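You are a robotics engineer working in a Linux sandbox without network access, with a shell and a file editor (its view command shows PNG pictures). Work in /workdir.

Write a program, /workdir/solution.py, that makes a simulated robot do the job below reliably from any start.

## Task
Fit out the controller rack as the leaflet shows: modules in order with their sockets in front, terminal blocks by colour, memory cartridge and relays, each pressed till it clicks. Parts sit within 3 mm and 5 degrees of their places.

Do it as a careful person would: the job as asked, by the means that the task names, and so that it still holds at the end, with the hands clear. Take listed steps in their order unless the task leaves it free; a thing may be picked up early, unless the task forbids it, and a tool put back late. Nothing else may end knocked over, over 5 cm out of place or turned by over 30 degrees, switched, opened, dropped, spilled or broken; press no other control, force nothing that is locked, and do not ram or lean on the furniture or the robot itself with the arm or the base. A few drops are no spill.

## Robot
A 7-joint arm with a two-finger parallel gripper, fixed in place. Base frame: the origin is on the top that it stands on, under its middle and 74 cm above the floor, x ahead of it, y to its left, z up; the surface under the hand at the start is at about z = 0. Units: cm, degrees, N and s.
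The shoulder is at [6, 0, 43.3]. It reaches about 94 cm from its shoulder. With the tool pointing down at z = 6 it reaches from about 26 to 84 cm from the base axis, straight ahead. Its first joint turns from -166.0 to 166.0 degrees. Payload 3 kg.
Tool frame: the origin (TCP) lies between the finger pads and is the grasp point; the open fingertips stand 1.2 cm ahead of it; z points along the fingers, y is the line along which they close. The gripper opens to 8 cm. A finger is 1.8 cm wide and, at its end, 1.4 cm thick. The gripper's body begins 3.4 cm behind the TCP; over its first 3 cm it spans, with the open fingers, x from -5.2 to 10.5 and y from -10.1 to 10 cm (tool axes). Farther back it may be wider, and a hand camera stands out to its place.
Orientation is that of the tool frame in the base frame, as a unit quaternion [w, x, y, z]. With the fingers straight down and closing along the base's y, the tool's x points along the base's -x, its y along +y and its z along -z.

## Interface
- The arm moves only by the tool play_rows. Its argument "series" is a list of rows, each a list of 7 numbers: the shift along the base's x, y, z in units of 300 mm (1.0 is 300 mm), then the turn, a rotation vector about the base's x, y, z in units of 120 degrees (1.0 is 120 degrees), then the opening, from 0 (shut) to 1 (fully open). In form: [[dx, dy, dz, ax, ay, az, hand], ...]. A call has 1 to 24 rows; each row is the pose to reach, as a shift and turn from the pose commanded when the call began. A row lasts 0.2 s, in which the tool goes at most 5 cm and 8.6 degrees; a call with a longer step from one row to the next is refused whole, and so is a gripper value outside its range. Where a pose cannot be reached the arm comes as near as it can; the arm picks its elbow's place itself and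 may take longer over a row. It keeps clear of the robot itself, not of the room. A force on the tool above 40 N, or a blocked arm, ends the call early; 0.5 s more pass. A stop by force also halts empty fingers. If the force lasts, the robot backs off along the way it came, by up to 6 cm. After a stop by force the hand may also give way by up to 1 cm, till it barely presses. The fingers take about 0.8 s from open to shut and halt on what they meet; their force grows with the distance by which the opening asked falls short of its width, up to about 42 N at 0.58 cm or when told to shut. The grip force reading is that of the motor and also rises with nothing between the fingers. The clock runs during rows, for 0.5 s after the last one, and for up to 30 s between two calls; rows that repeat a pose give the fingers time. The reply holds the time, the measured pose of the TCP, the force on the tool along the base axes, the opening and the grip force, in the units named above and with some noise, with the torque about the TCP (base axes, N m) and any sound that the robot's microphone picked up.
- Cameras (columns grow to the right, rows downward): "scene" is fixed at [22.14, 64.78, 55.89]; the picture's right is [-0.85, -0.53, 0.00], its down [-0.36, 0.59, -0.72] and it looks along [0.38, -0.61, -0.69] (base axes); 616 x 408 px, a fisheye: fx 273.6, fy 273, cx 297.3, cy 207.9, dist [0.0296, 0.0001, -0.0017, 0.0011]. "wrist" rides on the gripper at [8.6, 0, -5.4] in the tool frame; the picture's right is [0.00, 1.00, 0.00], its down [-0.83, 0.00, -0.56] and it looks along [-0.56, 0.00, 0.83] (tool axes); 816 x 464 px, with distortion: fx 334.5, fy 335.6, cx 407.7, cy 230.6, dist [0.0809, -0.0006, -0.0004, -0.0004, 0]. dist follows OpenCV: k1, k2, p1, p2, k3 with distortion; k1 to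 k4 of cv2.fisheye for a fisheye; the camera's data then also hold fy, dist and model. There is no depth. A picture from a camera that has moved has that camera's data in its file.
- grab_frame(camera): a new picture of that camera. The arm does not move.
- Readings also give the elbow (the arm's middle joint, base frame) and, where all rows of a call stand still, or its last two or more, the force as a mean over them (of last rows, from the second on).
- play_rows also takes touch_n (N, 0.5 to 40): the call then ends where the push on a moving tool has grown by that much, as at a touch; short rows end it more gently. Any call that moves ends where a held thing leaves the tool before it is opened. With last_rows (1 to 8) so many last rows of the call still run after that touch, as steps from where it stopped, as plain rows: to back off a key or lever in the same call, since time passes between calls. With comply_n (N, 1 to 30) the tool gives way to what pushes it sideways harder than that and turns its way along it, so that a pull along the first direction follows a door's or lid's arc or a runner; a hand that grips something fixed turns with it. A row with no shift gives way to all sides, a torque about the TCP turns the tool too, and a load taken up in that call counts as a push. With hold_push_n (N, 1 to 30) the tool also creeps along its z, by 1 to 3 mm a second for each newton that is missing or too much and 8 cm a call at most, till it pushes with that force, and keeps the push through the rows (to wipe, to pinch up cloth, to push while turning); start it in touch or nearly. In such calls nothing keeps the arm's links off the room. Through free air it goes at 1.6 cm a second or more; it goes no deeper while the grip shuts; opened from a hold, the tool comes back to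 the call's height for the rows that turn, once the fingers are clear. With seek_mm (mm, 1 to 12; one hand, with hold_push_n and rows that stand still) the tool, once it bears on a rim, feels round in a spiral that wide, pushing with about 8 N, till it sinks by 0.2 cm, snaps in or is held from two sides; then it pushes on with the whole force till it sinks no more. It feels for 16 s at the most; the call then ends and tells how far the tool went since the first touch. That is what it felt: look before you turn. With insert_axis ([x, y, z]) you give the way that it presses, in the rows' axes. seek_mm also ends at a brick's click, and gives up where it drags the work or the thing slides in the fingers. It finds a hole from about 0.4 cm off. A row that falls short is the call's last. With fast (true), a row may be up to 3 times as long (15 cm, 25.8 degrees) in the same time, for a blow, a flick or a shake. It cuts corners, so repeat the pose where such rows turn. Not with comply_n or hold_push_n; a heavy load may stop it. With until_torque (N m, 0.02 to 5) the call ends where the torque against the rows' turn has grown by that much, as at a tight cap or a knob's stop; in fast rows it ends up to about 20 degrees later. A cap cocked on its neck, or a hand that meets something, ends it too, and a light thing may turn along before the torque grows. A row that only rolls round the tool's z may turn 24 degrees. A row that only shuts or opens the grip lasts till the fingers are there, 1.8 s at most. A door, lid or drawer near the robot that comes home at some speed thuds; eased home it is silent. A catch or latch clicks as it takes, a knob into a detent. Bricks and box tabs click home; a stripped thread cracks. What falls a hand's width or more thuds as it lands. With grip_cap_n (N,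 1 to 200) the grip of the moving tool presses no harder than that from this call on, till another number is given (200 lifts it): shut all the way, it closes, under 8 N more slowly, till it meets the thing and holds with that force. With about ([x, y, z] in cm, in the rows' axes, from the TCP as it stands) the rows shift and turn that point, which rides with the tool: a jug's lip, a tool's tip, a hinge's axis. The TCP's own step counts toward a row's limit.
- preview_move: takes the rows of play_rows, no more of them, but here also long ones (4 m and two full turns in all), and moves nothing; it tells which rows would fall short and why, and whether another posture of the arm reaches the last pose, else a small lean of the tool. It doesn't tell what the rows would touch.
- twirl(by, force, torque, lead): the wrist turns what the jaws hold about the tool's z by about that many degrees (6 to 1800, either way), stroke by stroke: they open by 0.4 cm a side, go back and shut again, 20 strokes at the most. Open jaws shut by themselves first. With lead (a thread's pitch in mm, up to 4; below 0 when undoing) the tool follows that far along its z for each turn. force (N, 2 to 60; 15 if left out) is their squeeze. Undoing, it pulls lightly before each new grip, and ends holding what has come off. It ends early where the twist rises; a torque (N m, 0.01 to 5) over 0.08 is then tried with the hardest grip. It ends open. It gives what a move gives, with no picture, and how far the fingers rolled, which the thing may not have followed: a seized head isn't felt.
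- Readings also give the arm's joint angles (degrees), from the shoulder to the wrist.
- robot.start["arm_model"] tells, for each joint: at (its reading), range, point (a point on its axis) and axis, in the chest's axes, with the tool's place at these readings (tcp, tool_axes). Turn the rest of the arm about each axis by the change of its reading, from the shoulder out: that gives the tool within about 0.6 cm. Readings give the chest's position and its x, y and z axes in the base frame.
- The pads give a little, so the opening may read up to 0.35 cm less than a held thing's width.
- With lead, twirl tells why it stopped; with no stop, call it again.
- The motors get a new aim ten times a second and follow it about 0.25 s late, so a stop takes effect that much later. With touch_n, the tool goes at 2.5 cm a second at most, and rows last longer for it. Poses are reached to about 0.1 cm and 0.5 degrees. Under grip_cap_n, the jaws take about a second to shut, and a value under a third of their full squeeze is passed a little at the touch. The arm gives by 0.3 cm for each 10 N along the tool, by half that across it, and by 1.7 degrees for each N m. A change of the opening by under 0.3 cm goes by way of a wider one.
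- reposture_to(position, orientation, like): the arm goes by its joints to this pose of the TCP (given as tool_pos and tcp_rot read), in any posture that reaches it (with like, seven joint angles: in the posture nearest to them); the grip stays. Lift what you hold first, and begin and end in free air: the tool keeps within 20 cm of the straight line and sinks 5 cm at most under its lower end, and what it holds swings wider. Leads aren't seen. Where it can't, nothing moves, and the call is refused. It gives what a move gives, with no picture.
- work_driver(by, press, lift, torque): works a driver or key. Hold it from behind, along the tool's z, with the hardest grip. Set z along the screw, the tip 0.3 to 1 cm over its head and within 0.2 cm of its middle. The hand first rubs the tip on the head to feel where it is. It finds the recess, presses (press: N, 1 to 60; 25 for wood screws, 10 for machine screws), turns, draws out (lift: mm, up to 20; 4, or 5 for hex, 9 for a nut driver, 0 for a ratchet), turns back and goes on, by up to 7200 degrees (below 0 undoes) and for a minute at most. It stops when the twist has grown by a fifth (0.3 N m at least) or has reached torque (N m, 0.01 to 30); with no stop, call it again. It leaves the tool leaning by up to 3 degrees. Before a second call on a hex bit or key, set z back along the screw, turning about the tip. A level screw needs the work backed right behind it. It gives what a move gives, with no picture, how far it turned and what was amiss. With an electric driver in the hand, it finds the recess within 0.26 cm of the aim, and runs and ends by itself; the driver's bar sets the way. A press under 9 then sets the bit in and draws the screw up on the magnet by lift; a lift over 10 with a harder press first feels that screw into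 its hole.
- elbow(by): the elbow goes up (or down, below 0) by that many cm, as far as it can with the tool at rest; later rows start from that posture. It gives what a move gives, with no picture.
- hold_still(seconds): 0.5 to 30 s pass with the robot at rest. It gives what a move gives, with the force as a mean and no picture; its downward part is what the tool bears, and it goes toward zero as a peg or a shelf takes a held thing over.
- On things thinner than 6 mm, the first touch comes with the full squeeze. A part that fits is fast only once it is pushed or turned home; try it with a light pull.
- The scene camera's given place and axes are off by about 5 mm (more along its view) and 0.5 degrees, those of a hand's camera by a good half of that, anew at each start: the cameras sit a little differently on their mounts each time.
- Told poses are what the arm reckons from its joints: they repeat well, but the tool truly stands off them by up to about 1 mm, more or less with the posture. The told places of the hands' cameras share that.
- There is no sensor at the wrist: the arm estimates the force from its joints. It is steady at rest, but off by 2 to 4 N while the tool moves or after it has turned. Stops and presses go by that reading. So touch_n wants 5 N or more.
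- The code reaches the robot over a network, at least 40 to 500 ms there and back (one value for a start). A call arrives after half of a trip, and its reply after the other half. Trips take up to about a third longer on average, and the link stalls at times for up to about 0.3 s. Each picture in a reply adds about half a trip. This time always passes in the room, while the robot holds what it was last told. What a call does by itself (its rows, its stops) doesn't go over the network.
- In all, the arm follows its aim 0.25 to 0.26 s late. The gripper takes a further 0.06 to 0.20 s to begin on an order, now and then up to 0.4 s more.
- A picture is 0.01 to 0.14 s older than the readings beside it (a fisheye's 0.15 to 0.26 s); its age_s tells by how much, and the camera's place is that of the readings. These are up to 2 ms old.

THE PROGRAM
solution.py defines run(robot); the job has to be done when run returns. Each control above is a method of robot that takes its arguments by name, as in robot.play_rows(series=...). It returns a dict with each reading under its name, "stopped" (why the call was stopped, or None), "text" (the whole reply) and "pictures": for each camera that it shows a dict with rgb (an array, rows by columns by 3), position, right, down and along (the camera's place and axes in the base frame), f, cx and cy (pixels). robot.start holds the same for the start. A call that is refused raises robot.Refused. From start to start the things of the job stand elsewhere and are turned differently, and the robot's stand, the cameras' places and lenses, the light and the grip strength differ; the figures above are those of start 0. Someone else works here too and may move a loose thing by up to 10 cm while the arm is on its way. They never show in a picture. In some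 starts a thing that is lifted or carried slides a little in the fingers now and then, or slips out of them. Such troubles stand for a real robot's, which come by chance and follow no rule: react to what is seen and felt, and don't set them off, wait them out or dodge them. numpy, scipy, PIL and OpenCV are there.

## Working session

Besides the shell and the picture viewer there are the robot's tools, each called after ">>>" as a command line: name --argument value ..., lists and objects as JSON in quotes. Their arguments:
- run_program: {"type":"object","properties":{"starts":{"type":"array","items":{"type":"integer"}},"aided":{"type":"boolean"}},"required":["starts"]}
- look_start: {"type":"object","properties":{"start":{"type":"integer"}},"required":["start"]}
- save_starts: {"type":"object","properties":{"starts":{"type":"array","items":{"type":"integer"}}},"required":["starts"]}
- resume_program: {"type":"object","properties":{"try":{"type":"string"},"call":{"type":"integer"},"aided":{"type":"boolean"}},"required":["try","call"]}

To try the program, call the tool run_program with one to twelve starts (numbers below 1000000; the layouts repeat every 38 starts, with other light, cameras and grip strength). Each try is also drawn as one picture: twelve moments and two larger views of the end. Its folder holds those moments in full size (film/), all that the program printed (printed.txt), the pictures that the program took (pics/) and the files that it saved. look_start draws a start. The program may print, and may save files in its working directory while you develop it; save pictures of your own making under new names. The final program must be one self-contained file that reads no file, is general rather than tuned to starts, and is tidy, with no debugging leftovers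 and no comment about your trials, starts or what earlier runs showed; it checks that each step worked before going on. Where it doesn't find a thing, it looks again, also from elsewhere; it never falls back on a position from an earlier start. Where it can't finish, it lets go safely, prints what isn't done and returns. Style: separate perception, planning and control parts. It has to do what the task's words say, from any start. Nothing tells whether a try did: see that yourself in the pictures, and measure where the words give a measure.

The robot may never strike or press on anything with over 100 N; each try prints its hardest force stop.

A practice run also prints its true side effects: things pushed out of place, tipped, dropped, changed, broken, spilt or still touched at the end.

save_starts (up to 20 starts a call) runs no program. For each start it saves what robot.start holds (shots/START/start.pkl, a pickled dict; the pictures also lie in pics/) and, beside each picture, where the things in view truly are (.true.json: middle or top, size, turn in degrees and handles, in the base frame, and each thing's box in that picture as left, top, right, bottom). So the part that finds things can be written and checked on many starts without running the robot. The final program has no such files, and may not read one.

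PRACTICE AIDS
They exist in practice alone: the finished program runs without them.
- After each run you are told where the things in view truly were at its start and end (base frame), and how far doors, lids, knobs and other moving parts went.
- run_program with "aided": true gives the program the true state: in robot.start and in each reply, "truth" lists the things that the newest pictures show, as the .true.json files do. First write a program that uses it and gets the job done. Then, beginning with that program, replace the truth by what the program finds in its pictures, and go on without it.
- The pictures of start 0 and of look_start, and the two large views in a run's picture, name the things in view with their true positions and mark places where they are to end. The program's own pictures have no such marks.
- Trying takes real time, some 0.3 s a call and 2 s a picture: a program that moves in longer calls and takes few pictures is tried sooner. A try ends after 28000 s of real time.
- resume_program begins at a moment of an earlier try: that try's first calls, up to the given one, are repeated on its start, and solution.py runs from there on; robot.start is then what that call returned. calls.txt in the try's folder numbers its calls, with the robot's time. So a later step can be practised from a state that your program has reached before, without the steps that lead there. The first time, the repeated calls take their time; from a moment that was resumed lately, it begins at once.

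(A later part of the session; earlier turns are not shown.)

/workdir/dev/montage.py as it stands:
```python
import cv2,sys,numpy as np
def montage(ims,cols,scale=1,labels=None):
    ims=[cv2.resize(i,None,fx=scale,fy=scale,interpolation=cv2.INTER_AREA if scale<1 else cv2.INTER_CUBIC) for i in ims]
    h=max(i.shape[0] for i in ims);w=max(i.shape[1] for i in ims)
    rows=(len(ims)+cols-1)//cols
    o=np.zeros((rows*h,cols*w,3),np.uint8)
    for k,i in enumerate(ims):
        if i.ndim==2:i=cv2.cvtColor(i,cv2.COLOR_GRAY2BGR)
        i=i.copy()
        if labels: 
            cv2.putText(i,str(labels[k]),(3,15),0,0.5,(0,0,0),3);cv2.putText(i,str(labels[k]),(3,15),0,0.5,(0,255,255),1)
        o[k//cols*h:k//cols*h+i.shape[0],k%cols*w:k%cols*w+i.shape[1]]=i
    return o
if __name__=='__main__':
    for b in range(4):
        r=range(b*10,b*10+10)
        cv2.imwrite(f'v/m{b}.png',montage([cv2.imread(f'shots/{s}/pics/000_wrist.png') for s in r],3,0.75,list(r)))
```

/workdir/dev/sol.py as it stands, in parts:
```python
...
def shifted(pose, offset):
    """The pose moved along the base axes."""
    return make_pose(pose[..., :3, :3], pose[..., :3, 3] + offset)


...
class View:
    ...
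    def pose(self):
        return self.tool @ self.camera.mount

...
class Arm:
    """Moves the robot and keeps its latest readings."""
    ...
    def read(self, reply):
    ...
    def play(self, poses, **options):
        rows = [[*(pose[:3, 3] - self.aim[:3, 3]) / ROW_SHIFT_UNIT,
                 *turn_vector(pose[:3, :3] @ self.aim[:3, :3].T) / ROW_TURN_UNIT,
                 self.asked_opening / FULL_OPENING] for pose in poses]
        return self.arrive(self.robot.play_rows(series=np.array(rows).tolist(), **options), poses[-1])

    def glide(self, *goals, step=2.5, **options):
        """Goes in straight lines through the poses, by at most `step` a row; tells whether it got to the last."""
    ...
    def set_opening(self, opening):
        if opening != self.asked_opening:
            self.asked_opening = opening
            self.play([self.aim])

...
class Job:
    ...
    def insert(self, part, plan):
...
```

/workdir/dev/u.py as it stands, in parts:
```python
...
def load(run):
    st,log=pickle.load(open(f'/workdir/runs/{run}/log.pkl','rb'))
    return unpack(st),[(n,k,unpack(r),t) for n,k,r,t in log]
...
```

>>> run_program --starts '[40,41,44,45,46,48,49,50,51,53,55,65]'

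```text
start 40: the program ran to its end; ended at 761 s after 449 calls; force stops 0; side effects: none; picture: runs/018_start40/film.png
truly, at the start (base frame, cm): processor module middle [76.0, 32.6, 3.1], turned -164.0 degrees; input module middle [25.5, 17.1, 3.1], turned -178.0 degrees; output module middle [64.8, 19.9, 3.1], turned -168.0 degrees; safety module middle [56.8, 21.6, 3.1], turned -89.0 degrees; red terminal block middle [65.5, 42.8, 1.3], turned 170.0 degrees; blue terminal block middle [61.6, 41.2, 1.3], turned -86.0 degrees; green terminal block middle [24.7, 35.2, 1.3], turned 98.0 degrees; yellow terminal block middle [25.6, 42.8, 1.3], turned -154.0 degrees; memory cartridge middle [46.4, 16.9, 1.4], turned -61.0 degrees; relay middle [32.7, 24.1, 2.1], turned -172.0 degrees; relay middle [37.8, 21.7, 2.1], turned 7.0 degrees; leaflet middle [51.7, 3.5, 13.3], turned -178.0 degrees
truly, at the end (base frame, cm): power supply module middle [55.4, 31.0, 4.5], turned -180.0 degrees; processor module middle [52.0, 31.0, 4.5], turned -180.0 degrees; input module middle [48.6, 31.0, 4.5], turned 180.0 degrees; output module middle [45.2, 31.0, 4.5], turned 180.0 degrees; safety module middle [41.8, 31.0, 4.5], turned 180.0 degrees; red terminal block middle [55.4, 32.6, 8.2], turned -180.0 degrees; blue terminal block middle [48.6, 32.6, 8.2], turned 0.0 degrees; green terminal block middle [45.2, 32.6, 8.2], turned 1.0 degrees; yellow terminal block middle [41.8, 32.6, 8.2], turned -180.0 degrees; memory cartridge middle [52.0, 32.6, 8.2], turned -179.0 degrees; relay middle [33.8, 31.0, 3.5], turned -180.0 degrees; relay middle [38.0, 31.0, 3.5], turned 0.0 degrees; leaflet middle [51.7, 3.5, 13.3], turned -178.0 degrees
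All parts are fitted.

start 41: the program ran to its end; ended at 750 s after 438 calls; force stops 0; side effects: none; picture: runs/018_start41/film.png
truly, at the start (base frame, cm): power supply module middle [18.9, 32.0, 3.1], turned -160.0 degrees; processor module middle [72.9, 21.7, 3.1], turned 19.0 degrees; input module middle [26.5, 31.4, 3.1], turned 147.0 degrees; output module middle [65.4, 28.6, 3.1], turned 157.0 degrees; safety module middle [64.4, 21.8, 3.1], turned 83.0 degrees; red terminal block middle [58.8, 49.1, 1.3], turned 10.0 degrees; blue terminal block middle [76.7, 36.5, 1.3], turned -161.0 degrees; green terminal block middle [40.2, 29.1, 1.3], turned -179.0 degrees; yellow terminal block middle [19.9, 37.9, 1.3], turned -172.0 degrees; memory cartridge middle [56.6, 25.5, 1.4], turned -144.0 degrees; relay middle [52.6, 20.3, 2.1], turned -169.0 degrees; relay middle [34.3, 26.0, 2.1], turned 158.0 degrees
truly, at the end (base frame, cm): power supply module middle [60.4, 36.0, 4.5], turned 180.0 degrees; processor module middle [57.0, 36.0, 4.5], turned 180.0 degrees; input module middle [53.6, 36.0, 4.5], turned 180.0 degrees; output module middle [50.2, 36.0, 4.5], turned 180.0 degrees; safety module middle [46.8, 36.0, 4.5], turned -180.0 degrees; red terminal block middle [60.4, 37.5, 8.2], turned 0.0 degrees; blue terminal block middle [53.6, 37.6, 8.2], turned 180.0 degrees; green terminal block middle [50.2, 37.6, 8.2], turned 180.0 degrees; yellow terminal block middle [46.8, 37.6, 8.2], turned 180.0 degrees; memory cartridge middle [57.0, 37.6, 8.3], turned 180.0 degrees; relay middle [38.8, 36.0, 3.5], turned 0.0 degrees; relay middle [43.0, 36.0, 3.5], turned 0.0 degrees; leaflet middle [46.8, 6.3, 13.3], turned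 177.0 degrees
All parts are fitted.

start 44: the program ran to its end; ended at 871 s after 436 calls; force stops 0; side effects: none; picture: runs/018_start44/film.png
truly, at the start (base frame, cm): power supply module middle [28.2, -10.1, 3.1], turned 147.0 degrees; processor module middle [75.6, 28.2, 3.1], turned -150.0 degrees; input module middle [37.1, -5.7, 3.1], turned -148.0 degrees; output module middle [73.7, 16.0, 3.1], turned -103.0 degrees; safety module middle [60.6, 4.6, 3.1], turned -170.0 degrees; red terminal block middle [48.2, 31.8, 1.3], turned -164.0 degrees; blue terminal block middle [63.9, 28.0, 1.3], turned 18.0 degrees; green terminal block middle [26.2, 7.1, 1.3], turned 51.0 degrees; yellow terminal block middle [45.8, -2.9, 1.3], turned -133.0 degrees; memory cartridge middle [63.5, 13.0, 1.4], turned -22.0 degrees; relay middle [53.3, 1.1, 2.1], turned -147.0 degrees; relay middle [54.6, -5.2, 2.1], turned -133.0 degrees; leaflet middle [79.4, 0.6, 13.3], turned -134.0 degrees
truly, at the end (base frame, cm): power supply module middle [56.1, 22.2, 4.5], turned -135.0 degrees; processor module middle [53.7, 19.8, 4.5], turned -135.0 degrees; input module middle [51.3, 17.4, 4.5], turned -135.0 degrees; output module middle [48.9, 15.0, 4.5], turned -135.0 degrees; safety module middle [46.5, 12.6, 4.5], turned -135.0 degrees; red terminal block middle [55.0, 23.4, 8.2], turned 45.0 degrees; blue terminal block middle [50.2, 18.6, 8.2], turned -135.0 degrees; green terminal block middle [47.8, 16.1, 8.2], turned 45.0 degrees; yellow terminal block middle [45.4, 13.7, 8.2], turned 45.0 degrees; memory cartridge middle [52.6, 21.0, 8.2], turned -135.0 degrees; relay middle [40.9, 7.0, 3.5], turned -135.0 degrees; relay middle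 [43.8, 9.9, 3.5], turned -135.0 degrees; leaflet middle [79.4, 0.6, 13.3], turned -134.0 degrees
All parts are fitted.

start 45: the program ran to its end; ended at 855 s after 412 calls; force stops 0; side effects: none; picture: runs/018_start45/film.png
truly, at the start (base frame, cm): power supply module middle [39.8, -10.0, 3.1], turned -153.0 degrees; processor module middle [80.3, 28.3, 3.1], turned -121.0 degrees; input module middle [48.0, -6.5, 3.1], turned -113.0 degrees; output module middle [71.6, 27.1, 3.1], turned -118.0 degrees; safety module middle [69.7, 19.9, 3.1], turned 37.0 degrees; red terminal block middle [58.3, 32.8, 1.3], turned -137.0 degrees; blue terminal block middle [60.3, 39.7, 1.3], turned -142.0 degrees; green terminal block middle [46.9, 4.3, 1.3], turned -111.0 degrees; yellow terminal block middle [42.7, -0.3, 1.3], turned -125.0 degrees; memory cartridge middle [60.9, 12.5, 1.4], turned 100.0 degrees; relay middle [51.1, 8.0, 2.1], turned -139.0 degrees; relay middle [54.6, 4.0, 2.1], turned 72.0 degrees
truly, at the end (base frame, cm): power supply module middle [59.7, 25.7, 4.5], turned -135.0 degrees; processor module middle [57.3, 23.3, 4.5], turned -135.0 degrees; input module middle [54.9, 20.9, 4.5], turned -135.0 degrees; output module middle [52.5, 18.5, 4.5], turned -135.0 degrees; safety module middle [50.1, 16.1, 4.5], turned -135.0 degrees; red terminal block middle [58.6, 26.9, 8.2], turned -135.0 degrees; blue terminal block middle [53.7, 22.1, 8.2], turned 45.0 degrees; green terminal block middle [51.4, 19.7, 8.2], turned -135.0 degrees; yellow terminal block middle [48.9, 17.3, 8.2], turned -135.0 degrees; memory cartridge middle [66.0, 6.5, 1.5], turned 136.0 degrees; relay middle [51.1, 8.0, 2.1], turned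 -139.0 degrees; relay middle [54.6, 4.0, 2.1], turned 72.0 degrees; leaflet middle [79.4, 4.8, 13.3], turned -136.0 degrees
Stopped: could not fit the memory cartridge.
Not fitted: memory cartridge, relay K1, relay K2.

start 46: the program ran to its end; ended at 1291 s after 688 calls; force stops 0; side effects: none; picture: runs/018_start46/film.png
truly, at the start (base frame, cm): power supply module middle [29.8, 25.1, 3.1], turned -81.0 degrees; processor module middle [16.8, 78.9, 3.1], turned -116.0 degrees; input module middle [16.6, 31.4, 3.1], turned -75.0 degrees; output module middle [19.5, 70.0, 3.1], turned 13.0 degrees; safety module middle [27.8, 67.2, 3.1], turned 76.0 degrees; red terminal block middle [8.9, 67.7, 1.3], turned -73.0 degrees; blue terminal block middle [7.2, 75.4, 1.3], turned -78.0 degrees; green terminal block middle [23.0, 40.3, 1.3], turned -90.0 degrees; yellow terminal block middle [19.7, 23.3, 1.3], turned -21.0 degrees; memory cartridge middle [24.5, 53.7, 1.4], turned -113.0 degrees; relay middle [20.5, 44.8, 2.1], turned -82.0 degrees; relay middle [22.9, 31.8, 2.1], turned 102.0 degrees; leaflet middle [45.0, 53.6, 13.3], turned -83.0 degrees
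truly, at the end (base frame, cm): power supply module middle [14.0, 60.4, 4.5], turned -90.0 degrees; processor module middle [14.0, 57.0, 4.5], turned -90.0 degrees; input module middle [14.0, 53.6, 4.5], turned -90.0 degrees; output module middle [14.0, 50.2, 4.6], turned -90.0 degrees; safety module middle [14.0, 46.8, 4.6], turned -90.0 degrees; red terminal block middle [12.4, 60.4, 8.2], turned -89.0 degrees; blue terminal block middle [12.4, 53.7, 8.2], turned 90.0 degrees; green terminal block middle [12.4, 50.2, 8.2], turned -90.0 degrees; yellow terminal block middle [12.4, 46.9, 8.2], turned 90.0 degrees; memory cartridge middle [12.4, 57.1, 8.2], turned -90.0 degrees; relay middle [14.0, 43.0, 3.5], turned -90.0 degrees; relay middle [14.0, 38.8, 3.5], turned -90.0 degrees; leaflet middle [45.0, 53.6, 13.3], turned -83.0 degrees
All parts are fitted.

start 48: the program ran to its end; ended at 729 s after 424 calls; force stops 0; side effects: none; picture: runs/018_start48/film.png
truly, at the start (base frame, cm): power supply module middle [28.3, 20.3, 3.1], turned -61.0 degrees; processor module middle [30.5, 78.3, 3.1], turned -82.0 degrees; input module middle [39.3, 33.8, 3.1], turned 0.0 degrees; output module middle [34.4, 56.2, 3.1], turned -113.0 degrees; safety module middle [38.2, 63.5, 3.1], turned -58.0 degrees; red terminal block middle [24.9, 71.2, 1.3], turned -127.0 degrees; blue terminal block middle [14.0, 65.9, 1.3], turned -123.0 degrees; green terminal block middle [11.4, 30.6, 1.3], turned -7.0 degrees; yellow terminal block middle [20.7, 21.2, 1.3], turned -117.0 degrees; memory cartridge middle [30.8, 40.1, 1.4], turned -99.0 degrees; relay middle [41.7, 50.4, 2.1], turned -93.0 degrees; relay middle [38.0, 40.3, 2.1], turned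 -110.0 degrees; leaflet middle [56.2, 36.3, 13.3], turned -94.0 degrees
truly, at the end (base frame, cm): power supply module middle [24.0, 60.4, 4.5], turned -90.0 degrees; processor module middle [24.0, 57.0, 4.5], turned -90.0 degrees; input module middle [24.0, 53.6, 4.5], turned -90.0 degrees; output module middle [24.0, 50.2, 4.5], turned -90.0 degrees; safety module middle [24.0, 46.8, 4.5], turned -90.0 degrees; red terminal block middle [22.4, 60.4, 8.2], turned 91.0 degrees; blue terminal block middle [22.4, 53.6, 8.2], turned -90.0 degrees; green terminal block middle [22.4, 50.2, 8.2], turned 90.0 degrees; yellow terminal block middle [22.4, 46.8, 8.2], turned -89.0 degrees; memory cartridge middle [22.4, 57.0, 8.2], turned -90.0 degrees; relay middle [24.0, 38.8, 3.5], turned 90.0 degrees; relay middle [24.0, 43.0, 3.5], turned -90.0 degrees; leaflet middle [56.2, 36.3, 13.3], turned -94.0 degrees
All parts are fitted.

start 49: the program ran to its end; ended at 818 s after 475 calls; force stops 0; side effects: plc cpu was dropped, not set down; plc output was dropped, not set down; picture: runs/018_start49/film.png
truly, at the start (base frame, cm): power supply module middle [24.7, 29.2, 3.1], turned -157.0 degrees; processor module middle [75.3, 22.1, 3.1], turned 178.0 degrees; input module middle [31.8, 28.8, 3.1], turned -172.0 degrees; output module middle [69.6, 26.4, 3.1], turned -168.0 degrees; safety module middle [61.0, 27.6, 3.1], turned 122.0 degrees; red terminal block middle [60.1, 49.9, 1.3], turned 145.0 degrees; blue terminal block middle [79.4, 33.1, 1.3], turned -64.0 degrees; green terminal block middle [28.0, 40.7, 1.3], turned -151.0 degrees; yellow terminal block middle [34.0, 37.1, 1.3], turned 147.0 degrees; memory cartridge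 middle [53.7, 26.3, 1.4], turned 12.0 degrees; relay middle [42.3, 26.4, 2.1], turned 77.0 degrees; relay middle [47.5, 25.7, 2.1], turned -153.0 degrees
truly, at the end (base frame, cm): power supply module middle [60.4, 36.0, 4.5], turned 180.0 degrees; processor module middle [57.0, 36.0, 4.5], turned -180.0 degrees; input module middle [53.6, 36.0, 4.5], turned -180.0 degrees; output module middle [50.2, 36.0, 4.5], turned 180.0 degrees; safety module middle [46.8, 36.0, 4.5], turned 180.0 degrees; red terminal block middle [60.5, 37.6, 8.2], turned -180.0 degrees; blue terminal block middle [53.7, 37.6, 8.2], turned -180.0 degrees; green terminal block middle [50.2, 37.6, 8.2], turned 180.0 degrees; yellow terminal block middle [46.9, 37.6, 8.2], turned -180.0 degrees; memory cartridge middle [56.9, 37.6, 8.3], turned 0.0 degrees; relay middle [38.8, 36.0, 3.5], turned 0.0 degrees; relay middle [43.0, 36.0, 3.5], turned 180.0 degrees; leaflet middle [49.7, 9.5, 13.3], turned 173.0 degrees
All parts are fitted.

start 50: the program ran to its end; ended at 874 s after 398 calls; force stops 0; side effects: none; picture: runs/018_start50/film.png
truly, at the start (base frame, cm): power supply module middle [37.0, 10.6, 3.1], turned -88.0 degrees; processor module middle [29.4, 67.4, 3.1], turned -56.0 degrees; input module middle [34.5, 18.8, 3.1], turned -75.0 degrees; output module middle [31.4, 56.2, 3.1], turned -96.0 degrees; safety module middle [32.8, 50.3, 3.1], turned -70.0 degrees; red terminal block middle [33.9, 61.3, 1.3], turned -114.0 degrees; blue terminal block middle [8.3, 69.2, 1.3], turned 91.0 degrees; green terminal block middle [35.5, 24.8, 1.3], turned 10.0 degrees; yellow terminal block middle [16.9, 22.9, 1.3], turned -120.0 degrees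; memory cartridge middle [36.2, 43.3, 1.4], turned 53.0 degrees; relay middle [34.0, 34.9, 2.1], turned 125.0 degrees; relay middle [39.3, 37.9, 2.1], turned -63.0 degrees; leaflet middle [55.6, 35.5, 13.3], turned -82.0 degrees
truly, at the end (base frame, cm): power supply module middle [24.0, 50.4, 4.5], turned -90.0 degrees; processor module middle [24.0, 47.0, 4.5], turned -90.0 degrees; input module middle [24.0, 43.6, 4.5], turned -90.0 degrees; output module middle [24.0, 40.2, 4.5], turned -90.0 degrees; safety module middle [24.0, 36.8, 4.5], turned -90.0 degrees; red terminal block middle [22.4, 50.4, 8.2], turned 90.0 degrees; blue terminal block middle [22.4, 43.6, 8.2], turned 90.0 degrees; green terminal block middle [22.4, 40.2, 8.2], turned 90.0 degrees; yellow terminal block middle [22.4, 36.8, 8.2], turned -90.0 degrees; memory cartridge middle [43.3, 40.5, 0.6], turned 52.0 degrees; relay middle [34.0, 34.9, 2.1], turned 125.0 degrees; relay middle [39.3, 37.9, 2.1], turned -63.0 degrees; leaflet middle [55.6, 35.5, 13.3], turned -82.0 degrees
Stopped: could not fit the memory cartridge.
Not fitted: memory cartridge, relay K1, relay K2.

start 51: the program ran to its end; ended at 953 s after 494 calls; force stops 0; side effects: none; picture: runs/018_start51/film.png
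truly, at the start (base frame, cm): power supply module middle [32.1, 20.8, 3.1], turned -56.0 degrees; processor module middle [26.7, 81.8, 3.1], turned -104.0 degrees; input module middle [29.0, 29.3, 3.1], turned -37.0 degrees; output module middle [32.8, 61.3, 3.1], turned -83.0 degrees; safety module middle [32.5, 55.3, 3.1], turned -86.0 degrees; red terminal block middle [26.5, 68.0, 1.3], turned 154.0 degrees; blue terminal block middle [13.8, 73.5, 1.3], turned -81.0 degrees; green terminal block middle [11.3, 42.4, 1.3], turned -62.0 degrees; yellow terminal block middle [17.4, 32.9, 1.3], turned -92.0 degrees; memory cartridge middle [33.4, 50.6, 1.4], turned 60.0 degrees; relay middle [34.9, 42.6, 2.1], turned -72.0 degrees; relay middle [35.4, 33.2, 2.1], turned -137.0 degrees; leaflet middle [53.4, 53.8, 13.3], turned -82.0 degrees
truly, at the end (base frame, cm): power supply module middle [24.0, 60.4, 4.5], turned -90.0 degrees; processor module middle [24.0, 57.0, 4.5], turned -90.0 degrees; input module middle [23.9, 53.6, 4.6], turned -90.0 degrees; output module middle [24.0, 50.2, 4.5], turned -90.0 degrees; safety module middle [24.0, 46.8, 4.5], turned -90.0 degrees; red terminal block middle [22.4, 60.4, 8.2], turned 90.0 degrees; blue terminal block middle [22.2, 53.7, 8.2], turned -90.0 degrees; green terminal block middle [22.4, 50.2, 8.2], turned 90.0 degrees; yellow terminal block middle [22.4, 46.8, 8.2], turned -90.0 degrees; memory cartridge middle [22.4, 57.1, 8.3], turned 90.0 degrees; relay middle [24.0, 38.8, 3.5], turned -90.0 degrees; relay middle [24.0, 43.0, 3.5], turned 90.0 degrees; leaflet middle [53.4, 53.8, 13.3], turned -82.0 degrees
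All parts are fitted.

start 53: the program ran to its end; ended at 834 s after 428 calls; force stops 0; side effects: none; picture: runs/018_start53/film.png
truly, at the start (base frame, cm): power supply module middle [8.1, 34.7, 3.1], turned 167.0 degrees; processor module middle [65.8, 27.4, 3.1], turned 146.0 degrees; input module middle [20.2, 25.9, 3.1], turned -175.0 degrees; output module middle [59.5, 29.5, 3.1], turned 180.0 degrees; safety module middle [53.0, 26.0, 3.1], turned 122.0 degrees; red terminal block middle [61.6, 38.1, 1.3], turned 71.0 degrees; blue terminal block middle [56.9, 46.2, 1.3], turned -174.0 degrees; green terminal block middle [34.1, 53.2, 1.3], turned 159.0 degrees; yellow terminal block middle [15.9, 38.9, 1.3], turned -171.0 degrees; memory cartridge middle [41.3, 24.4, 1.4], turned 149.0 degrees; relay middle [35.2, 22.7, 2.1], turned 36.0 degrees; relay middle [28.6, 23.9, 2.1], turned 151.0 degrees
truly, at the end (base frame, cm): power supply module middle [50.4, 36.0, 4.5], turned 180.0 degrees; processor module middle [47.0, 36.0, 4.5], turned -180.0 degrees; input module middle [43.6, 36.0, 4.5], turned 180.0 degrees; output module middle [40.2, 36.0, 4.5], turned -180.0 degrees; safety module middle [36.8, 36.0, 4.5], turned -180.0 degrees; red terminal block middle [50.4, 37.6, 8.2], turned 0.0 degrees; blue terminal block middle [43.6, 37.6, 8.2], turned -180.0 degrees; green terminal block middle [40.2, 37.6, 8.2], turned 180.0 degrees; yellow terminal block middle [36.8, 37.6, 8.2], turned -180.0 degrees; memory cartridge middle [47.0, 37.6, 8.2], turned -180.0 degrees; relay middle [33.0, 36.0, 3.5], turned 180.0 degrees; relay middle [28.8, 36.0, 3.5], turned -180.0 degrees; leaflet middle [43.0, 5.4, 13.3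], turned 170.0 degrees
All parts are fitted.

start 55: the program ran to its end; ended at 639 s after 389 calls; force stops 0; side effects: none; picture: runs/018_start55/film.png
truly, at the start (base frame, cm): power supply module middle [38.1, 11.0, 3.1], turned -99.0 degrees; processor module middle [28.2, 66.0, 3.1], turned -92.0 degrees; input module middle [27.5, 15.8, 3.1], turned -99.0 degrees; output module middle [33.6, 56.9, 3.1], turned -19.0 degrees; safety module middle [33.1, 49.3, 3.1], turned -90.0 degrees; red terminal block middle [13.6, 51.7, 1.3], turned -69.0 degrees; blue terminal block middle [20.5, 64.7, 1.3], turned -122.0 degrees; green terminal block middle [9.5, 31.4, 1.3], turned 42.0 degrees; yellow terminal block middle [25.2, 21.2, 1.3], turned -104.0 degrees; memory cartridge middle [38.4, 44.9, 1.4], turned -76.0 degrees; relay middle [36.4, 37.3, 2.1], turned -44.0 degrees; relay middle [32.3, 21.7, 2.1], turned -101.0 degrees; leaflet middle [51.8, 39.8, 13.3], turned -87.0 degrees
truly, at the end (base frame, cm): power supply module middle [24.0, 50.4, 4.5], turned -90.0 degrees; processor module middle [24.0, 47.0, 4.5], turned -90.0 degrees; input module middle [24.0, 43.6, 4.5], turned -90.0 degrees; output module middle [24.0, 40.2, 4.5], turned -90.0 degrees; safety module middle [24.0, 36.8, 4.5], turned -90.0 degrees; red terminal block middle [22.4, 50.4, 8.2], turned -90.0 degrees; blue terminal block middle [22.4, 43.6, 8.2], turned -90.0 degrees; green terminal block middle [22.4, 40.2, 8.2], turned 90.0 degrees; yellow terminal block middle [22.4, 36.8, 8.2], turned -90.0 degrees; memory cartridge middle [22.4, 47.0, 8.2], turned -89.0 degrees; relay middle [24.0, 33.0, 3.5], turned 90.0 degrees; relay middle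 [24.0, 28.8, 3.5], turned -90.0 degrees; leaflet middle [51.8, 39.8, 13.3], turned -87.0 degrees
All parts are fitted.

start 65: the program ran to its end; ended at 841 s after 464 calls; force stops 0; side effects: none; picture: runs/018_start65/film.png
truly, at the start (base frame, cm): power supply module middle [32.1, 23.6, 3.1], turned 32.0 degrees; processor module middle [30.0, 77.6, 3.1], turned 89.0 degrees; input module middle [35.5, 32.9, 3.1], turned -92.0 degrees; output module middle [32.6, 71.6, 3.1], turned -85.0 degrees; safety module middle [35.0, 56.3, 3.1], turned -89.0 degrees; red terminal block middle [15.4, 69.6, 1.3], turned -91.0 degrees; blue terminal block middle [16.3, 76.5, 1.3], turned 48.0 degrees; green terminal block middle [16.8, 32.5, 1.3], turned -100.0 degrees; yellow terminal block middle [12.0, 27.9, 1.3], turned -116.0 degrees; memory cartridge middle [32.1, 48.6, 1.4], turned -69.0 degrees; relay middle [35.1, 43.5, 2.1], turned -116.0 degrees; relay middle [37.3, 38.7, 2.1], turned -95.0 degrees; leaflet middle [52.1, 42.2, 13.3], turned -88.0 degrees
truly, at the end (base frame, cm): power supply module middle [24.0, 60.4, 4.5], turned -90.0 degrees; processor module middle [24.0, 57.0, 4.5], turned -90.0 degrees; input module middle [24.0, 53.6, 4.5], turned -90.0 degrees; output module middle [24.0, 50.2, 4.5], turned -90.0 degrees; safety module middle [24.0, 46.8, 4.5], turned -90.0 degrees; red terminal block middle [22.4, 60.4, 8.2], turned -90.0 degrees; blue terminal block middle [22.4, 53.7, 8.2], turned -90.0 degrees; green terminal block middle [22.4, 50.2, 8.2], turned 90.0 degrees; yellow terminal block middle [22.4, 46.8, 8.2], turned 89.0 degrees; memory cartridge middle [22.4, 57.0, 8.3], turned 90.0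 degrees; relay middle [24.0, 38.9, 3.5], turned 90.0 degrees; relay middle [24.0, 43.0, 3.5], turned 90.0 degrees; leaflet middle [52.1, 42.2, 13.3], turned -88.0 degrees
All parts are fitted.
```

```bash
cd /workdir; cat > dev/sum.sh <<'P'
cd /workdir/runs; for d in $1*; do f=$d/debug.txt; echo "$d $(tail -n1 $f) $(for k in '   grip' '   down' '   seek' '   set' DROP SLIP 'not conf' 'no route' 'no plan' 'refused rep' MISSED 'LET GO' 'NOT IN' hemmed Error 'heard: pop' 'out of reach' limit; do c=$(grep -c "$k" $f); [ $c -gt 0 ] && printf '%s=%s ' "$(echo $k)" $c; done)"; done
P
sh dev/sum.sh 018; grep -n -A14 "SLIPPED memory" runs/018_start45/debug.txt | tail -22 | cut -c1-150; grep -n -B6 -A14 "SLIPPED memory" runs/018_start50/debug.txt | tail -22 | cut -c1-150
```

```text
018_start40 real 1006 cpu 81 calls 449 grip=27 down=12 set=6 DROP=7 SLIP=9 refused rep=1 
018_start41 real 988 cpu 70 calls 438 grip=24 down=13 set=5 DROP=7 SLIP=7 
018_start44 real 1069 cpu 75 calls 436 grip=26 down=12 set=4 DROP=7 SLIP=10 heard: pop=1 
018_start45 real 1241 cpu 216 calls 412 grip=20 down=11 seek=2 set=4 DROP=7 SLIP=7 no plan=15 
018_start46 real 1662 cpu 165 calls 688 grip=34 down=19 seek=4 set=10 DROP=7 SLIP=12 not conf=2 refused rep=4 heard: pop=1 out of reach=2 
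018_start48 real 969 cpu 77 calls 424 grip=24 down=12 seek=1 set=5 DROP=7 SLIP=7 
018_start49 real 1054 cpu 81 calls 475 grip=28 down=12 set=6 DROP=7 SLIP=10 refused rep=1 
018_start50 real 1140 cpu 174 calls 398 grip=20 down=9 set=2 DROP=7 SLIP=9 not conf=1 no plan=15 heard: pop=1 
018_start51 real 1168 cpu 120 calls 494 grip=22 down=12 seek=1 set=2 DROP=4 SLIP=4 not conf=2 MISSED=3 LET GO=1 
018_start53 real 1034 cpu 72 calls 428 grip=25 down=12 set=4 DROP=7 SLIP=9 
018_start55 real 904 cpu 62 calls 389 grip=23 down=12 set=3 DROP=7 SLIP=8 refused rep=2 
018_start65 real 1067 cpu 84 calls 464 grip=28 down=12 set=5 DROP=7 SLIP=11 
```

```bash
cd /workdir; python3 - <<'P'
import cv2,numpy as np
ims=[cv2.imread(f'runs/018_start{n}/film.png')[600:] for n in (45,50)]
cv2.imwrite('v/a.png',np.vstack(ims))
P
```

```text
(no output)
```

View /workdir/v/a.png

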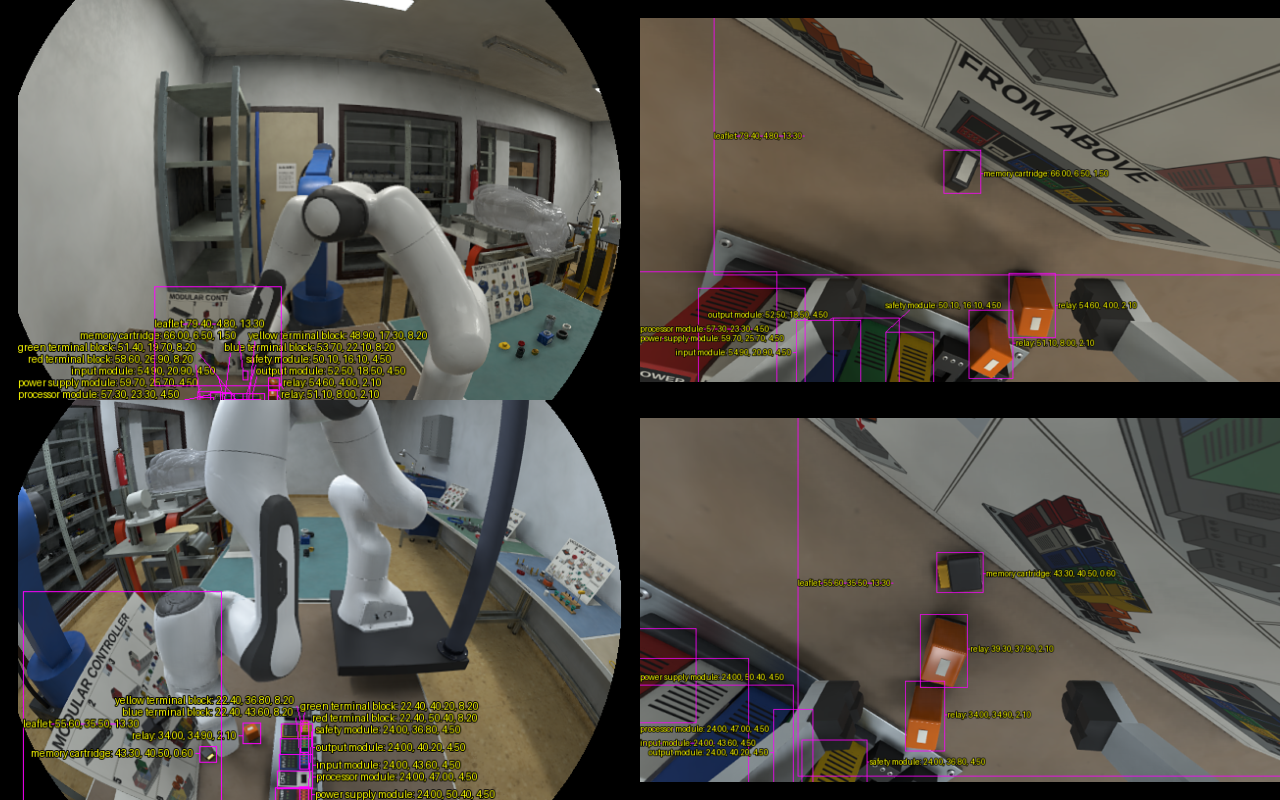

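```bash
cd /workdir; grep -n "memory" runs/018_start45/debug.txt | head -8 | cut -c1-170; echo; grep -n "memory" runs/018_start50/debug.txt | head -12 | cut -c1-170; echo; for s in 44 46 50; do grep -n -B7 -A3 "heard: pop" runs/018_start$s/debug.txt | cut -c1-170; echo; done; grep -h "refused \[" runs/018*/debug.txt | cut -c1-150
```

```text
16:record memory cartridge 1.38 56 [60.86 12.49  1.36] [  0.  -0. 101.]
114:record memory cartridge 1.16 238 [ 7.62 29.04  1.36] [ -0.  -0. 157.]
249:record memory cartridge 1.15 84 [65.81  6.42  1.55] [ 40. -16. 124.]
272:no plan memory cartridge
274:no plan memory cartridge
276:no plan memory cartridge
278:no plan memory cartridge
280:no plan memory cartridge

14:record memory cartridge 1.39 40 [36.23 43.28  1.36] [ 0. -0. 58.]
55:record memory cartridge 1.33 45 [43.28 40.53  0.6 ] [83. 40. 40.]
270:no plan memory cartridge
272:no plan memory cartridge
274:no plan memory cartridge
276:no plan memory cartridge
278:no plan memory cartridge
279:no plan memory cartridge
281:no plan memory cartridge
283:no plan memory cartridge
285:no plan memory cartridge
287:no plan memory cartridge

185-deliver blue terminal block 1.1 True [50.19 18.55 11.63] [ 23.  27.   0. 139.   0.  14. -23.]
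186-look 265 [50.25 18.55 11.66]
187-  slid? 1.29 1.28 0.01 0.36
188-  in hand 1.44 [-0.01 -0.01 -0.01] [ 0.01 -0.01 -0.06]
189-  rack 0.94 [-0.01  0.01 -0.02]
190-   [267 play_rows: heard: snap]
191-   down [ 0.01 -0.02 -0.08] [ 1.1  0.5 -1.9] 1
192:   [268 play_rows: heard: pop]
193-look 273 [47.45 15.02 22.8 ]
194-  check power supply module 0.66 0.86  0.04 0.2
195-  check processor module 0.69 0.95  0.03 0.3

415-look 579 [12.43 50.23 13.19]
416-  slid? 1.51 1.58 0.03 1.52
417-  in hand 1.66 [-0.01 -0.01 -0.02] [ 0.02 -0.07  0.  ]
418-  rack 0.78 [-0.    0.01  0.01]
419-   down [-0.04  0.04  0.05] [ 0.2  0.6 -2.6] 0
420-   [582 play_rows: heard: snap]
421-   push [-0.06  0.03 -0.06] [-0.9 -1.7  5.4] 1
422:   [584 play_rows: heard: pop]
423-look 589 [13.71 49.16 22.6 ]
424-  check power supply module 0.65 0.78  0.02 0.3
425-  check processor module 0.66 0.91  0.03 0.3

230-deliver blue terminal block 1.1 True [22.46 43.59 11.6 ] [ 69.  26.   0. 141.   0.  12. -21.]
231-look 315 [22.48 43.63 11.59]
232-  slid? 1.21 1.20 0.03 0.41
233-  in hand 1.36 [-0.02  0.02 -0.01] [-0.01 -0.15  0.04]
234-  rack 0.96 [ 0.01 -0.01 -0.05]
235-   [317 play_rows: heard: snap]
236-   down [-0.04 -0.02 -0.04] [ 1.6  1.9 -1.7] 1
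237:   [318 play_rows: heard: pop]
238-look 323 [23.16 39.58 22.8 ]
239-  check power supply module 0.67 0.82  0.06 0.2
240-  check processor module 0.67 0.95  0.05 0.3

refused [37.05 29.03 18.18] [37.3  50.7   5.46] [ 74.  64.  -3.  83. -49.  77. -31.]
refused [20.   27.66 18.82] [-2.03 48.95 10.  ] [84. 52.  2. 97. 34. 84. 21.]
refused [-3.41 45.01 29.01] [-14.91  40.34   7.89] [138.  40. -12. 148.  15. -27.  24.]
refused [-15.17  40.68   8.61] [-14.91  40.34   7.89] [138.  40. -12. 148.  15. -27.  24.]
refused [31.05 47.8  13.85] [38.06 35.93 14.37] [101.  46. -27. 136.  79. -23.   3.]
refused [10.96 49.98 18.17] [10.48 44.99 10.16] [146.  45. -46. 143.   2.   9. 100.]
refused [ 6.8  39.76  5.87] [24.   51.45 16.64] [  74.   41.   -1.   98.   -9.   75. -191.]
```

```bash
cd /workdir; cat > dev/pops.py <<'P'
import sys;sys.path.insert(0,'dev')
from u import *
for d in sorted(sum([glob.glob(f'runs/{p}*/log.pkl') for p in sys.argv[1:]],[])):
    st,log=pickle.load(open(d,'rb'))
    for i,(n,k,r,t) in enumerate(log):
        if isinstance(r,dict) and 'pop' in r['text']:
            print(d)
            for j in range(i-2,min(i+2,len(log))):
                n,k,r,t=log[j]
                if isinstance(r,dict) and 'tool_pos' in r:
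                    s=np.array(k.get('series',[[0]*7]))
                    print('  ',j+1,n[:4],len(s),(s[-1,:3]*30).round(2),round(s[-1,6]*8,1),r['tool_pos'],r['contact_force'],r['wrist_torque'],r['opening'],r['grasp_force'],[l for l in r['text'].splitlines() if l.startswith('heard')])
P
python3 dev/pops.py 009 010 011 018
```

```text
runs/010_start0/log.pkl
   150 play 7 [ 0.   0.  -1.6] 0.0 [22.44, 60.3, 9.51] [2.8, 0.9, 1.5] [-0.06, 0.18, -0.15] 1.42 41.9 []
   151 play 3 [0. 0. 0.] 0.0 [22.39, 60.47, 9.29] [1.3, -0.1, 1.6] [-0.09, 0.3, -0.18] 1.42 41.6 ['heard: snap']
   152 play 1 [0.   0.   0.38] 0.0 [22.34, 60.45, 9.71] [1.3, -1.8, 1.9] [0.07, 0.3, -0.02] 1.42 42.4 ['heard: pop']
   153 play 1 [0. 0. 0.] 2.5 [22.33, 60.45, 9.66] [0.6, 0.6, 0.0] [-0.06, 0.3, -0.04] 2.52 0.1 []
runs/010_start18/log.pkl
   138 play 7 [ 0.   0.  -1.6] 0.0 [43.24, 25.69, 9.54] [1.6, -1.7, 2.8] [0.22, -0.11, -0.15] 1.43 28.6 []
   139 play 3 [0. 0. 0.] 0.0 [43.22, 25.85, 9.33] [1.2, -1.2, 2.7] [0.3, -0.11, -0.24] 1.43 29.2 ['heard: snap']
   140 play 1 [0.   0.   0.44] 0.0 [43.2, 25.84, 9.76] [0.2, -0.4, 1.0] [0.23, -0.03, -0.27] 1.43 28.8 ['heard: pop']
   141 play 1 [0. 0. 0.] 2.5 [43.19, 25.85, 9.76] [0.1, -0.5, 0.7] [0.24, -0.05, -0.3] 2.52 0.1 []
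runs/010_start18/log.pkl
   183 play 7 [ 0.   0.  -1.6] 0.0 [38.33, 20.88, 9.44] [1.6, -1.1, 1.5] [0.16, 0.19, 0.0] 1.43 29.0 []
   184 play 3 [0. 0. 0.] 0.0 [38.33, 20.92, 9.27] [1.3, -0.3, -0.2] [0.18, 0.25, -0.04] 1.43 28.3 ['heard: snap']
   185 play 1 [0.   0.   0.29] 0.0 [38.33, 20.92, 9.62] [1.6, -0.4, -0.3] [0.16, 0.4, -0.02] 1.43 28.7 ['heard: pop']
   186 play 1 [0. 0. 0.] 2.5 [38.32, 20.91, 9.6] [1.9, -0.4, -0.3] [0.15, 0.42, -0.04] 2.55 0.1 []
runs/010_start5/log.pkl
   125 play 7 [ 0.   0.  -1.6] 0.0 [17.5, 50.46, 9.54] [-0.2, -0.1, 0.4] [-0.04, -0.19, 0.03] 1.44 45.3 []
   126 play 3 [0. 0. 0.] 0.0 [17.48, 50.54, 9.35] [-0.2, 0.5, 0.9] [-0.06, -0.15, 0.01] 1.44 44.9 ['heard: snap']
   127 play 1 [0.   0.   0.34] 0.0 [17.47, 50.56, 9.67] [0.5, 0.8, 0.3] [-0.15, -0.03, -0.08] 1.44 45.1 ['heard: pop']
   128 play 1 [0. 0. 0.] 2.5 [17.47, 50.56, 9.67] [0.4, 0.7, 0.6] [-0.05, -0.06, -0.09] 2.52 0.1 []
runs/010_start5/log.pkl
   189 play 7 [ 0.   0.  -1.6] 0.0 [17.45, 36.96, 9.46] [0.9, 1.9, 2.1] [-0.07, 0.1, 0.05] 1.44 44.6 []
   190 play 3 [0. 0. 0.] 0.0 [17.42, 36.99, 9.36] [1.0, 0.6, 1.9] [-0.15, 0.13, 0.11] 1.44 44.6 ['heard: snap']
   191 play 1 [0.   0.   0.43] 0.0 [17.44, 36.99, 9.75] [0.5, 1.2, 0.7] [-0.01, -0.02, -0.03] 1.44 45.2 ['heard: pop']
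   192 play 1 [0. 0. 0.] 2.5 [17.44, 37.0, 9.73] [0.3, 0.9, 1.1] [0.0, -0.03, 0.02] 2.52 0.0 []
runs/011_start1/log.pkl
   130 play 3 [ 0.    0.   -0.42] 0.0 [17.36, 48.63, 9.33] [0.0, -2.8, 8.5] [-0.16, -0.12, 0.05] 2.65 27.3 ['heard: snap']
   131 play 2 [0.   0.   0.29] 0.0 [17.36, 48.61, 9.33] [0.5, 0.0, 1.1] [-0.11, -0.07, 0.03] 2.65 27.0 []
   132 play 1 [0. 0. 0.] 3.7 [17.36, 48.61, 9.21] [0.8, 0.4, -1.7] [-0.02, -0.02, 0.03] 3.74 0.0 ['heard: pop']
   133 play 3 [0.   0.   3.34] 3.7 [17.45, 48.56, 12.57] [0.7, 0.9, -1.5] [-0.04, -0.03, 0.05] 3.74 0.1 []
runs/011_start27/log.pkl
   196 play 14 [-0.   -0.01 -6.02] 0.0 [24.04, 54.56, 8.0] [-2.1, -0.8, 1.2] [0.13, -0.2, 0.05] 5.77 30.4 []
   197 play 6 [ 0.03  0.04 -1.48] 0.0 [24.11, 54.65, 7.82] [-0.3, 1.6, 1.9] [-0.13, 0.01, 0.02] 5.8 30.7 []
   198 play 5 [0.   0.   7.02] 0.0 [24.07, 54.54, 14.81] [-0.1, 0.7, -3.7] [-0.17, -0.09, 0.04] 5.8 30.6 ['heard: pop']
   199 repo 1 [0 0 0] 0 [24.09, 54.72, 13.95] [0.8, 1.8, -2.6] [-0.22, -0.01, -0.01] 5.8 30.5 []
runs/018_start44/log.pkl
   266 play 3 [ 0.   -0.   -0.93] 0.0 [50.18, 18.53, 10.67] [0.4, 1.2, -1.1] [-0.02, 0.15, -0.17] 1.42 44.4 []
   267 play 6 [ 0.   0.  -1.3] 0.0 [50.2, 18.53, 9.33] [1.1, 0.5, -3.0] [-0.31, -0.1, 0.19] 1.42 43.8 ['heard: snap']
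   268 play 1 [0. 0. 0.] 2.5 [50.2, 18.53, 9.44] [0.5, -0.1, -1.1] [-0.22, -0.03, 0.06] 2.52 0.0 ['heard: pop']
   269 play 3 [0.   0.   3.23] 2.5 [50.22, 18.57, 12.65] [0.1, -0.6, -2.0] [-0.15, -0.08, 0.1] 2.52 0.0 []
runs/018_start46/log.pkl
   582 play 3 [ 0.    0.   -0.42] 0.0 [12.39, 50.27, 9.36] [-0.9, -1.7, 6.9] [-0.39, -0.04, -0.07] 1.45 21.0 ['heard: snap']
   583 play 2 [0.   0.   0.27] 0.0 [12.39, 50.26, 9.36] [-0.6, -0.3, 2.0] [-0.25, -0.05, -0.06] 1.45 20.8 []
   584 play 1 [0. 0. 0.] 2.5 [12.43, 50.25, 9.23] [-0.6, -0.2, -0.9] [-0.05, -0.12, 0.01] 2.45 0.0 ['heard: pop']
   585 play 4 [0.   0.   4.95] 2.5 [12.45, 50.26, 14.16] [-0.5, 1.2, -0.8] [-0.13, -0.01, -0.13] 2.45 0.0 []
runs/018_start50/log.pkl
   316 play 3 [ 0.01 -0.04 -0.96] 0.0 [22.45, 43.55, 10.7] [-0.3, -0.7, 0.8] [0.15, -0.16, -0.1] 1.43 33.1 []
   317 play 6 [ 0.   0.  -1.3] 0.0 [22.43, 43.54, 9.3] [1.6, 1.9, -0.9] [-0.03, 0.12, 0.16] 1.43 33.5 ['heard: snap']
   318 play 1 [0. 0. 0.] 2.5 [22.44, 43.56, 9.3] [1.6, 0.6, 0.0] [-0.11, 0.08, 0.04] 2.52 0.0 ['heard: pop']
   319 play 3 [0.   0.   3.26] 2.5 [22.43, 43.53, 12.61] [0.2, 1.0, -2.6] [-0.17, 0.09, -0.15] 2.52 0.0 []
```

```bash
cd /workdir; python3 - <<'P'
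s=open('dev/sol.py').read()
s+='''
def run(robot):
    np.set_printoptions(precision=2,suppress=True,linewidth=200)
    arm=Arm(robot); arm.asked_opening=2.5
    f=open('debug.txt','w')
    def P(*a): print(*a,file=f,flush=True)
    p0=arm.pose.copy()
    def st(t): P(t,arm.pose[:3,3]-p0[:3,3],arm.force,arm.opening,'snaps',arm.clicks,'pops',arm.pops)
    def to(z,t): arm.glide(shifted(p0,z*Z),step=0.15); st(t)
    def pull():
        n=arm.pops
        for z in (0.1,0.2,0.3,0.4,0.5):
            to(z,'  pull %.1f'%z)
            if arm.pops>n: break
    st('start')
    arm.set_opening(0); st('grip')
    to(-0.4,'push'); to(-0.08,'ease')
    arm.set_opening(2.5); st('open')
    arm.set_opening(0); st('grip'); pull()
    for k in range(3):
      for dy in (0,0.06,-0.06,0.12,-0.12):
        q=shifted(p0,dy*p0[:3,1]); a,b=arm.clicks,arm.pops;o=[]
        for what in ('grip','push','ease','open'):
            if what=='grip': arm.glide(q); arm.set_opening(0)
            if what=='push': arm.glide(shifted(q,-0.4*Z),step=0.15)
            if what=='ease': arm.glide(shifted(q,-0.08*Z),step=0.15)
            if what=='open':
                if k==1: arm.play([arm.aim]*3,grip_cap_n=6)
                arm.set_opening(2.5)
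                if k==1: arm.play([arm.aim],grip_cap_n=200)
            o.append('%s %d/%d'%(what,arm.clicks-a,arm.pops-b)); a,b=arm.clicks,arm.pops
        P(k,dy,o)
    arm.glide(p0); arm.set_opening(0); pull(); to(0.1,'back'); arm.set_opening(2.5); st('open')
    to(2.5,'up'); arm.set_opening(0); arm.glide(shifted(p0,0*Z),step=0.15,touch_n=10); st('tip press'); to(3,'up')
'''
open('solution.py','w').write(s)
P
```

```text
(no output)
```

>>> resume_program --try "018_start44" --call 268

```text
start 44: the program ran to its end; ended at 707 s after 100 calls; force stops 0; side effects: none; picture: runs/019_start44/film.png
truly, at the start (base frame, cm): power supply module middle [28.2, -10.1, 3.1], turned 147.0 degrees; processor module middle [75.6, 28.2, 3.1], turned -150.0 degrees; input module middle [37.1, -5.7, 3.1], turned -148.0 degrees; output module middle [73.7, 16.0, 3.1], turned -103.0 degrees; safety module middle [60.6, 4.6, 3.1], turned -170.0 degrees; red terminal block middle [48.2, 31.8, 1.3], turned -164.0 degrees; blue terminal block middle [63.9, 28.0, 1.3], turned 18.0 degrees; green terminal block middle [26.2, 7.1, 1.3], turned 51.0 degrees; yellow terminal block middle [45.8, -2.9, 1.3], turned -133.0 degrees; memory cartridge middle [63.5, 13.0, 1.4], turned -22.0 degrees; relay middle [53.3, 1.1, 2.1], turned -147.0 degrees; relay middle [54.6, -5.2, 2.1], turned -133.0 degrees; leaflet middle [79.4, 0.6, 13.3], turned -134.0 degrees
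truly, at the end (base frame, cm): power supply module middle [56.1, 22.2, 4.5], turned -135.0 degrees; processor module middle [53.7, 19.8, 4.5], turned -135.0 degrees; input module middle [51.3, 17.4, 4.5], turned -135.0 degrees; output module middle [48.9, 15.0, 4.5], turned -135.0 degrees; safety module middle [46.5, 12.6, 4.5], turned -135.0 degrees; red terminal block middle [55.0, 23.4, 8.2], turned 45.0 degrees; blue terminal block middle [50.2, 18.6, 8.2], turned -135.0 degrees; green terminal block middle [26.2, 7.1, 1.3], turned 51.0 degrees; yellow terminal block middle [45.8, -2.9, 1.3], turned -133.0 degrees; memory cartridge middle [63.5, 13.0, 1.4], turned -22.0 degrees; relay middle [53.3, 1.1, 2.1], turned -147.0 degrees; relay middle [54.6, -5.2, 2.1], turned -133.0 degrees; leaflet middle [79.4, 0.6, 13.3], turned -134.0 degrees
```

```bash
cd /workdir; d=$(ls -d runs/* | tail -1); echo $d; cat $d/debug.txt
```

```text
runs/019_start44
start [0. 0. 0.] [ 0.5 -0.1 -1.1] 2.52 snaps 0 pops 1
grip [0. 0. 0.] [ 0.6 -0.2 -0.5] 1.39 snaps 1 pops 1
push [0.01 0.03 0.  ] [-2.9 -1.4  9.8] 1.39 snaps 1 pops 1
ease [0.01 0.02 0.  ] [ 0.1 -0.2  2.1] 1.39 snaps 1 pops 1
open [ 0.01  0.01 -0.13] [ 1.3 -0.5 -0.1] 2.5 snaps 1 pops 1
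grip [ 0.01  0.01 -0.11] [ 0.9 -0.7 -0.2] 1.42 snaps 1 pops 1
  pull 0.1 [-0.02  0.    0.09] [ 0.4 -0.6 -1.4] 1.42 snaps 1 pops 2
0 0 ['grip 0/0', 'push 1/0', 'ease 0/0', 'open 0/0']
0 0.06 ['grip 0/0', 'push 0/0', 'ease 0/0', 'open 0/0']
0 -0.06 ['grip 0/0', 'push 0/0', 'ease 0/0', 'open 0/0']
0 0.12 ['grip 0/0', 'push 0/0', 'ease 0/0', 'open 0/0']
0 -0.12 ['grip 0/0', 'push 0/0', 'ease 0/0', 'open 0/0']
1 0 ['grip 0/0', 'push 0/0', 'ease 0/0', 'open 0/1']
1 0.06 ['grip 1/0', 'push 0/0', 'ease 0/0', 'open 0/0']
1 -0.06 ['grip 0/0', 'push 0/0', 'ease 0/0', 'open 0/1']
1 0.12 ['grip 1/0', 'push 0/0', 'ease 0/0', 'open 0/0']
1 -0.12 ['grip 0/0', 'push 0/0', 'ease 0/0', 'open 0/0']
2 0 ['grip 0/0', 'push 0/0', 'ease 0/0', 'open 0/0']
2 0.06 ['grip 0/0', 'push 0/0', 'ease 0/0', 'open 0/0']
2 -0.06 ['grip 0/0', 'push 0/0', 'ease 0/0', 'open 0/0']
2 0.12 ['grip 0/0', 'push 0/0', 'ease 0/0', 'open 0/0']
2 -0.12 ['grip 0/0', 'push 0/0', 'ease 0/0', 'open 0/0']
  pull 0.1 [ 0.04 -0.03 -0.06] [-0.6  0.9 -3.7] 1.42 snaps 4 pops 4
  pull 0.2 [0.06 0.06 0.26] [ 0.8 -1.3 -3.1] 1.42 snaps 4 pops 5
back [-0.03  0.    0.16] [ 2.2 -0.2 -1.6] 1.42 snaps 4 pops 5
open [0.01 0.   0.04] [ 0.6  0.4 -2.3] 2.52 snaps 4 pops 5
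up [0.01 0.   2.45] [-1.3 -1.1 -2.6] 2.52 snaps 4 pops 5
tip press [-0.01  0.02  1.23] [-1.   0.5  2.1] 0.0 snaps 5 pops 5
up [0.02 0.01 3.  ] [0.8 1.  0.3] 0.0 snaps 5 pops 5
```

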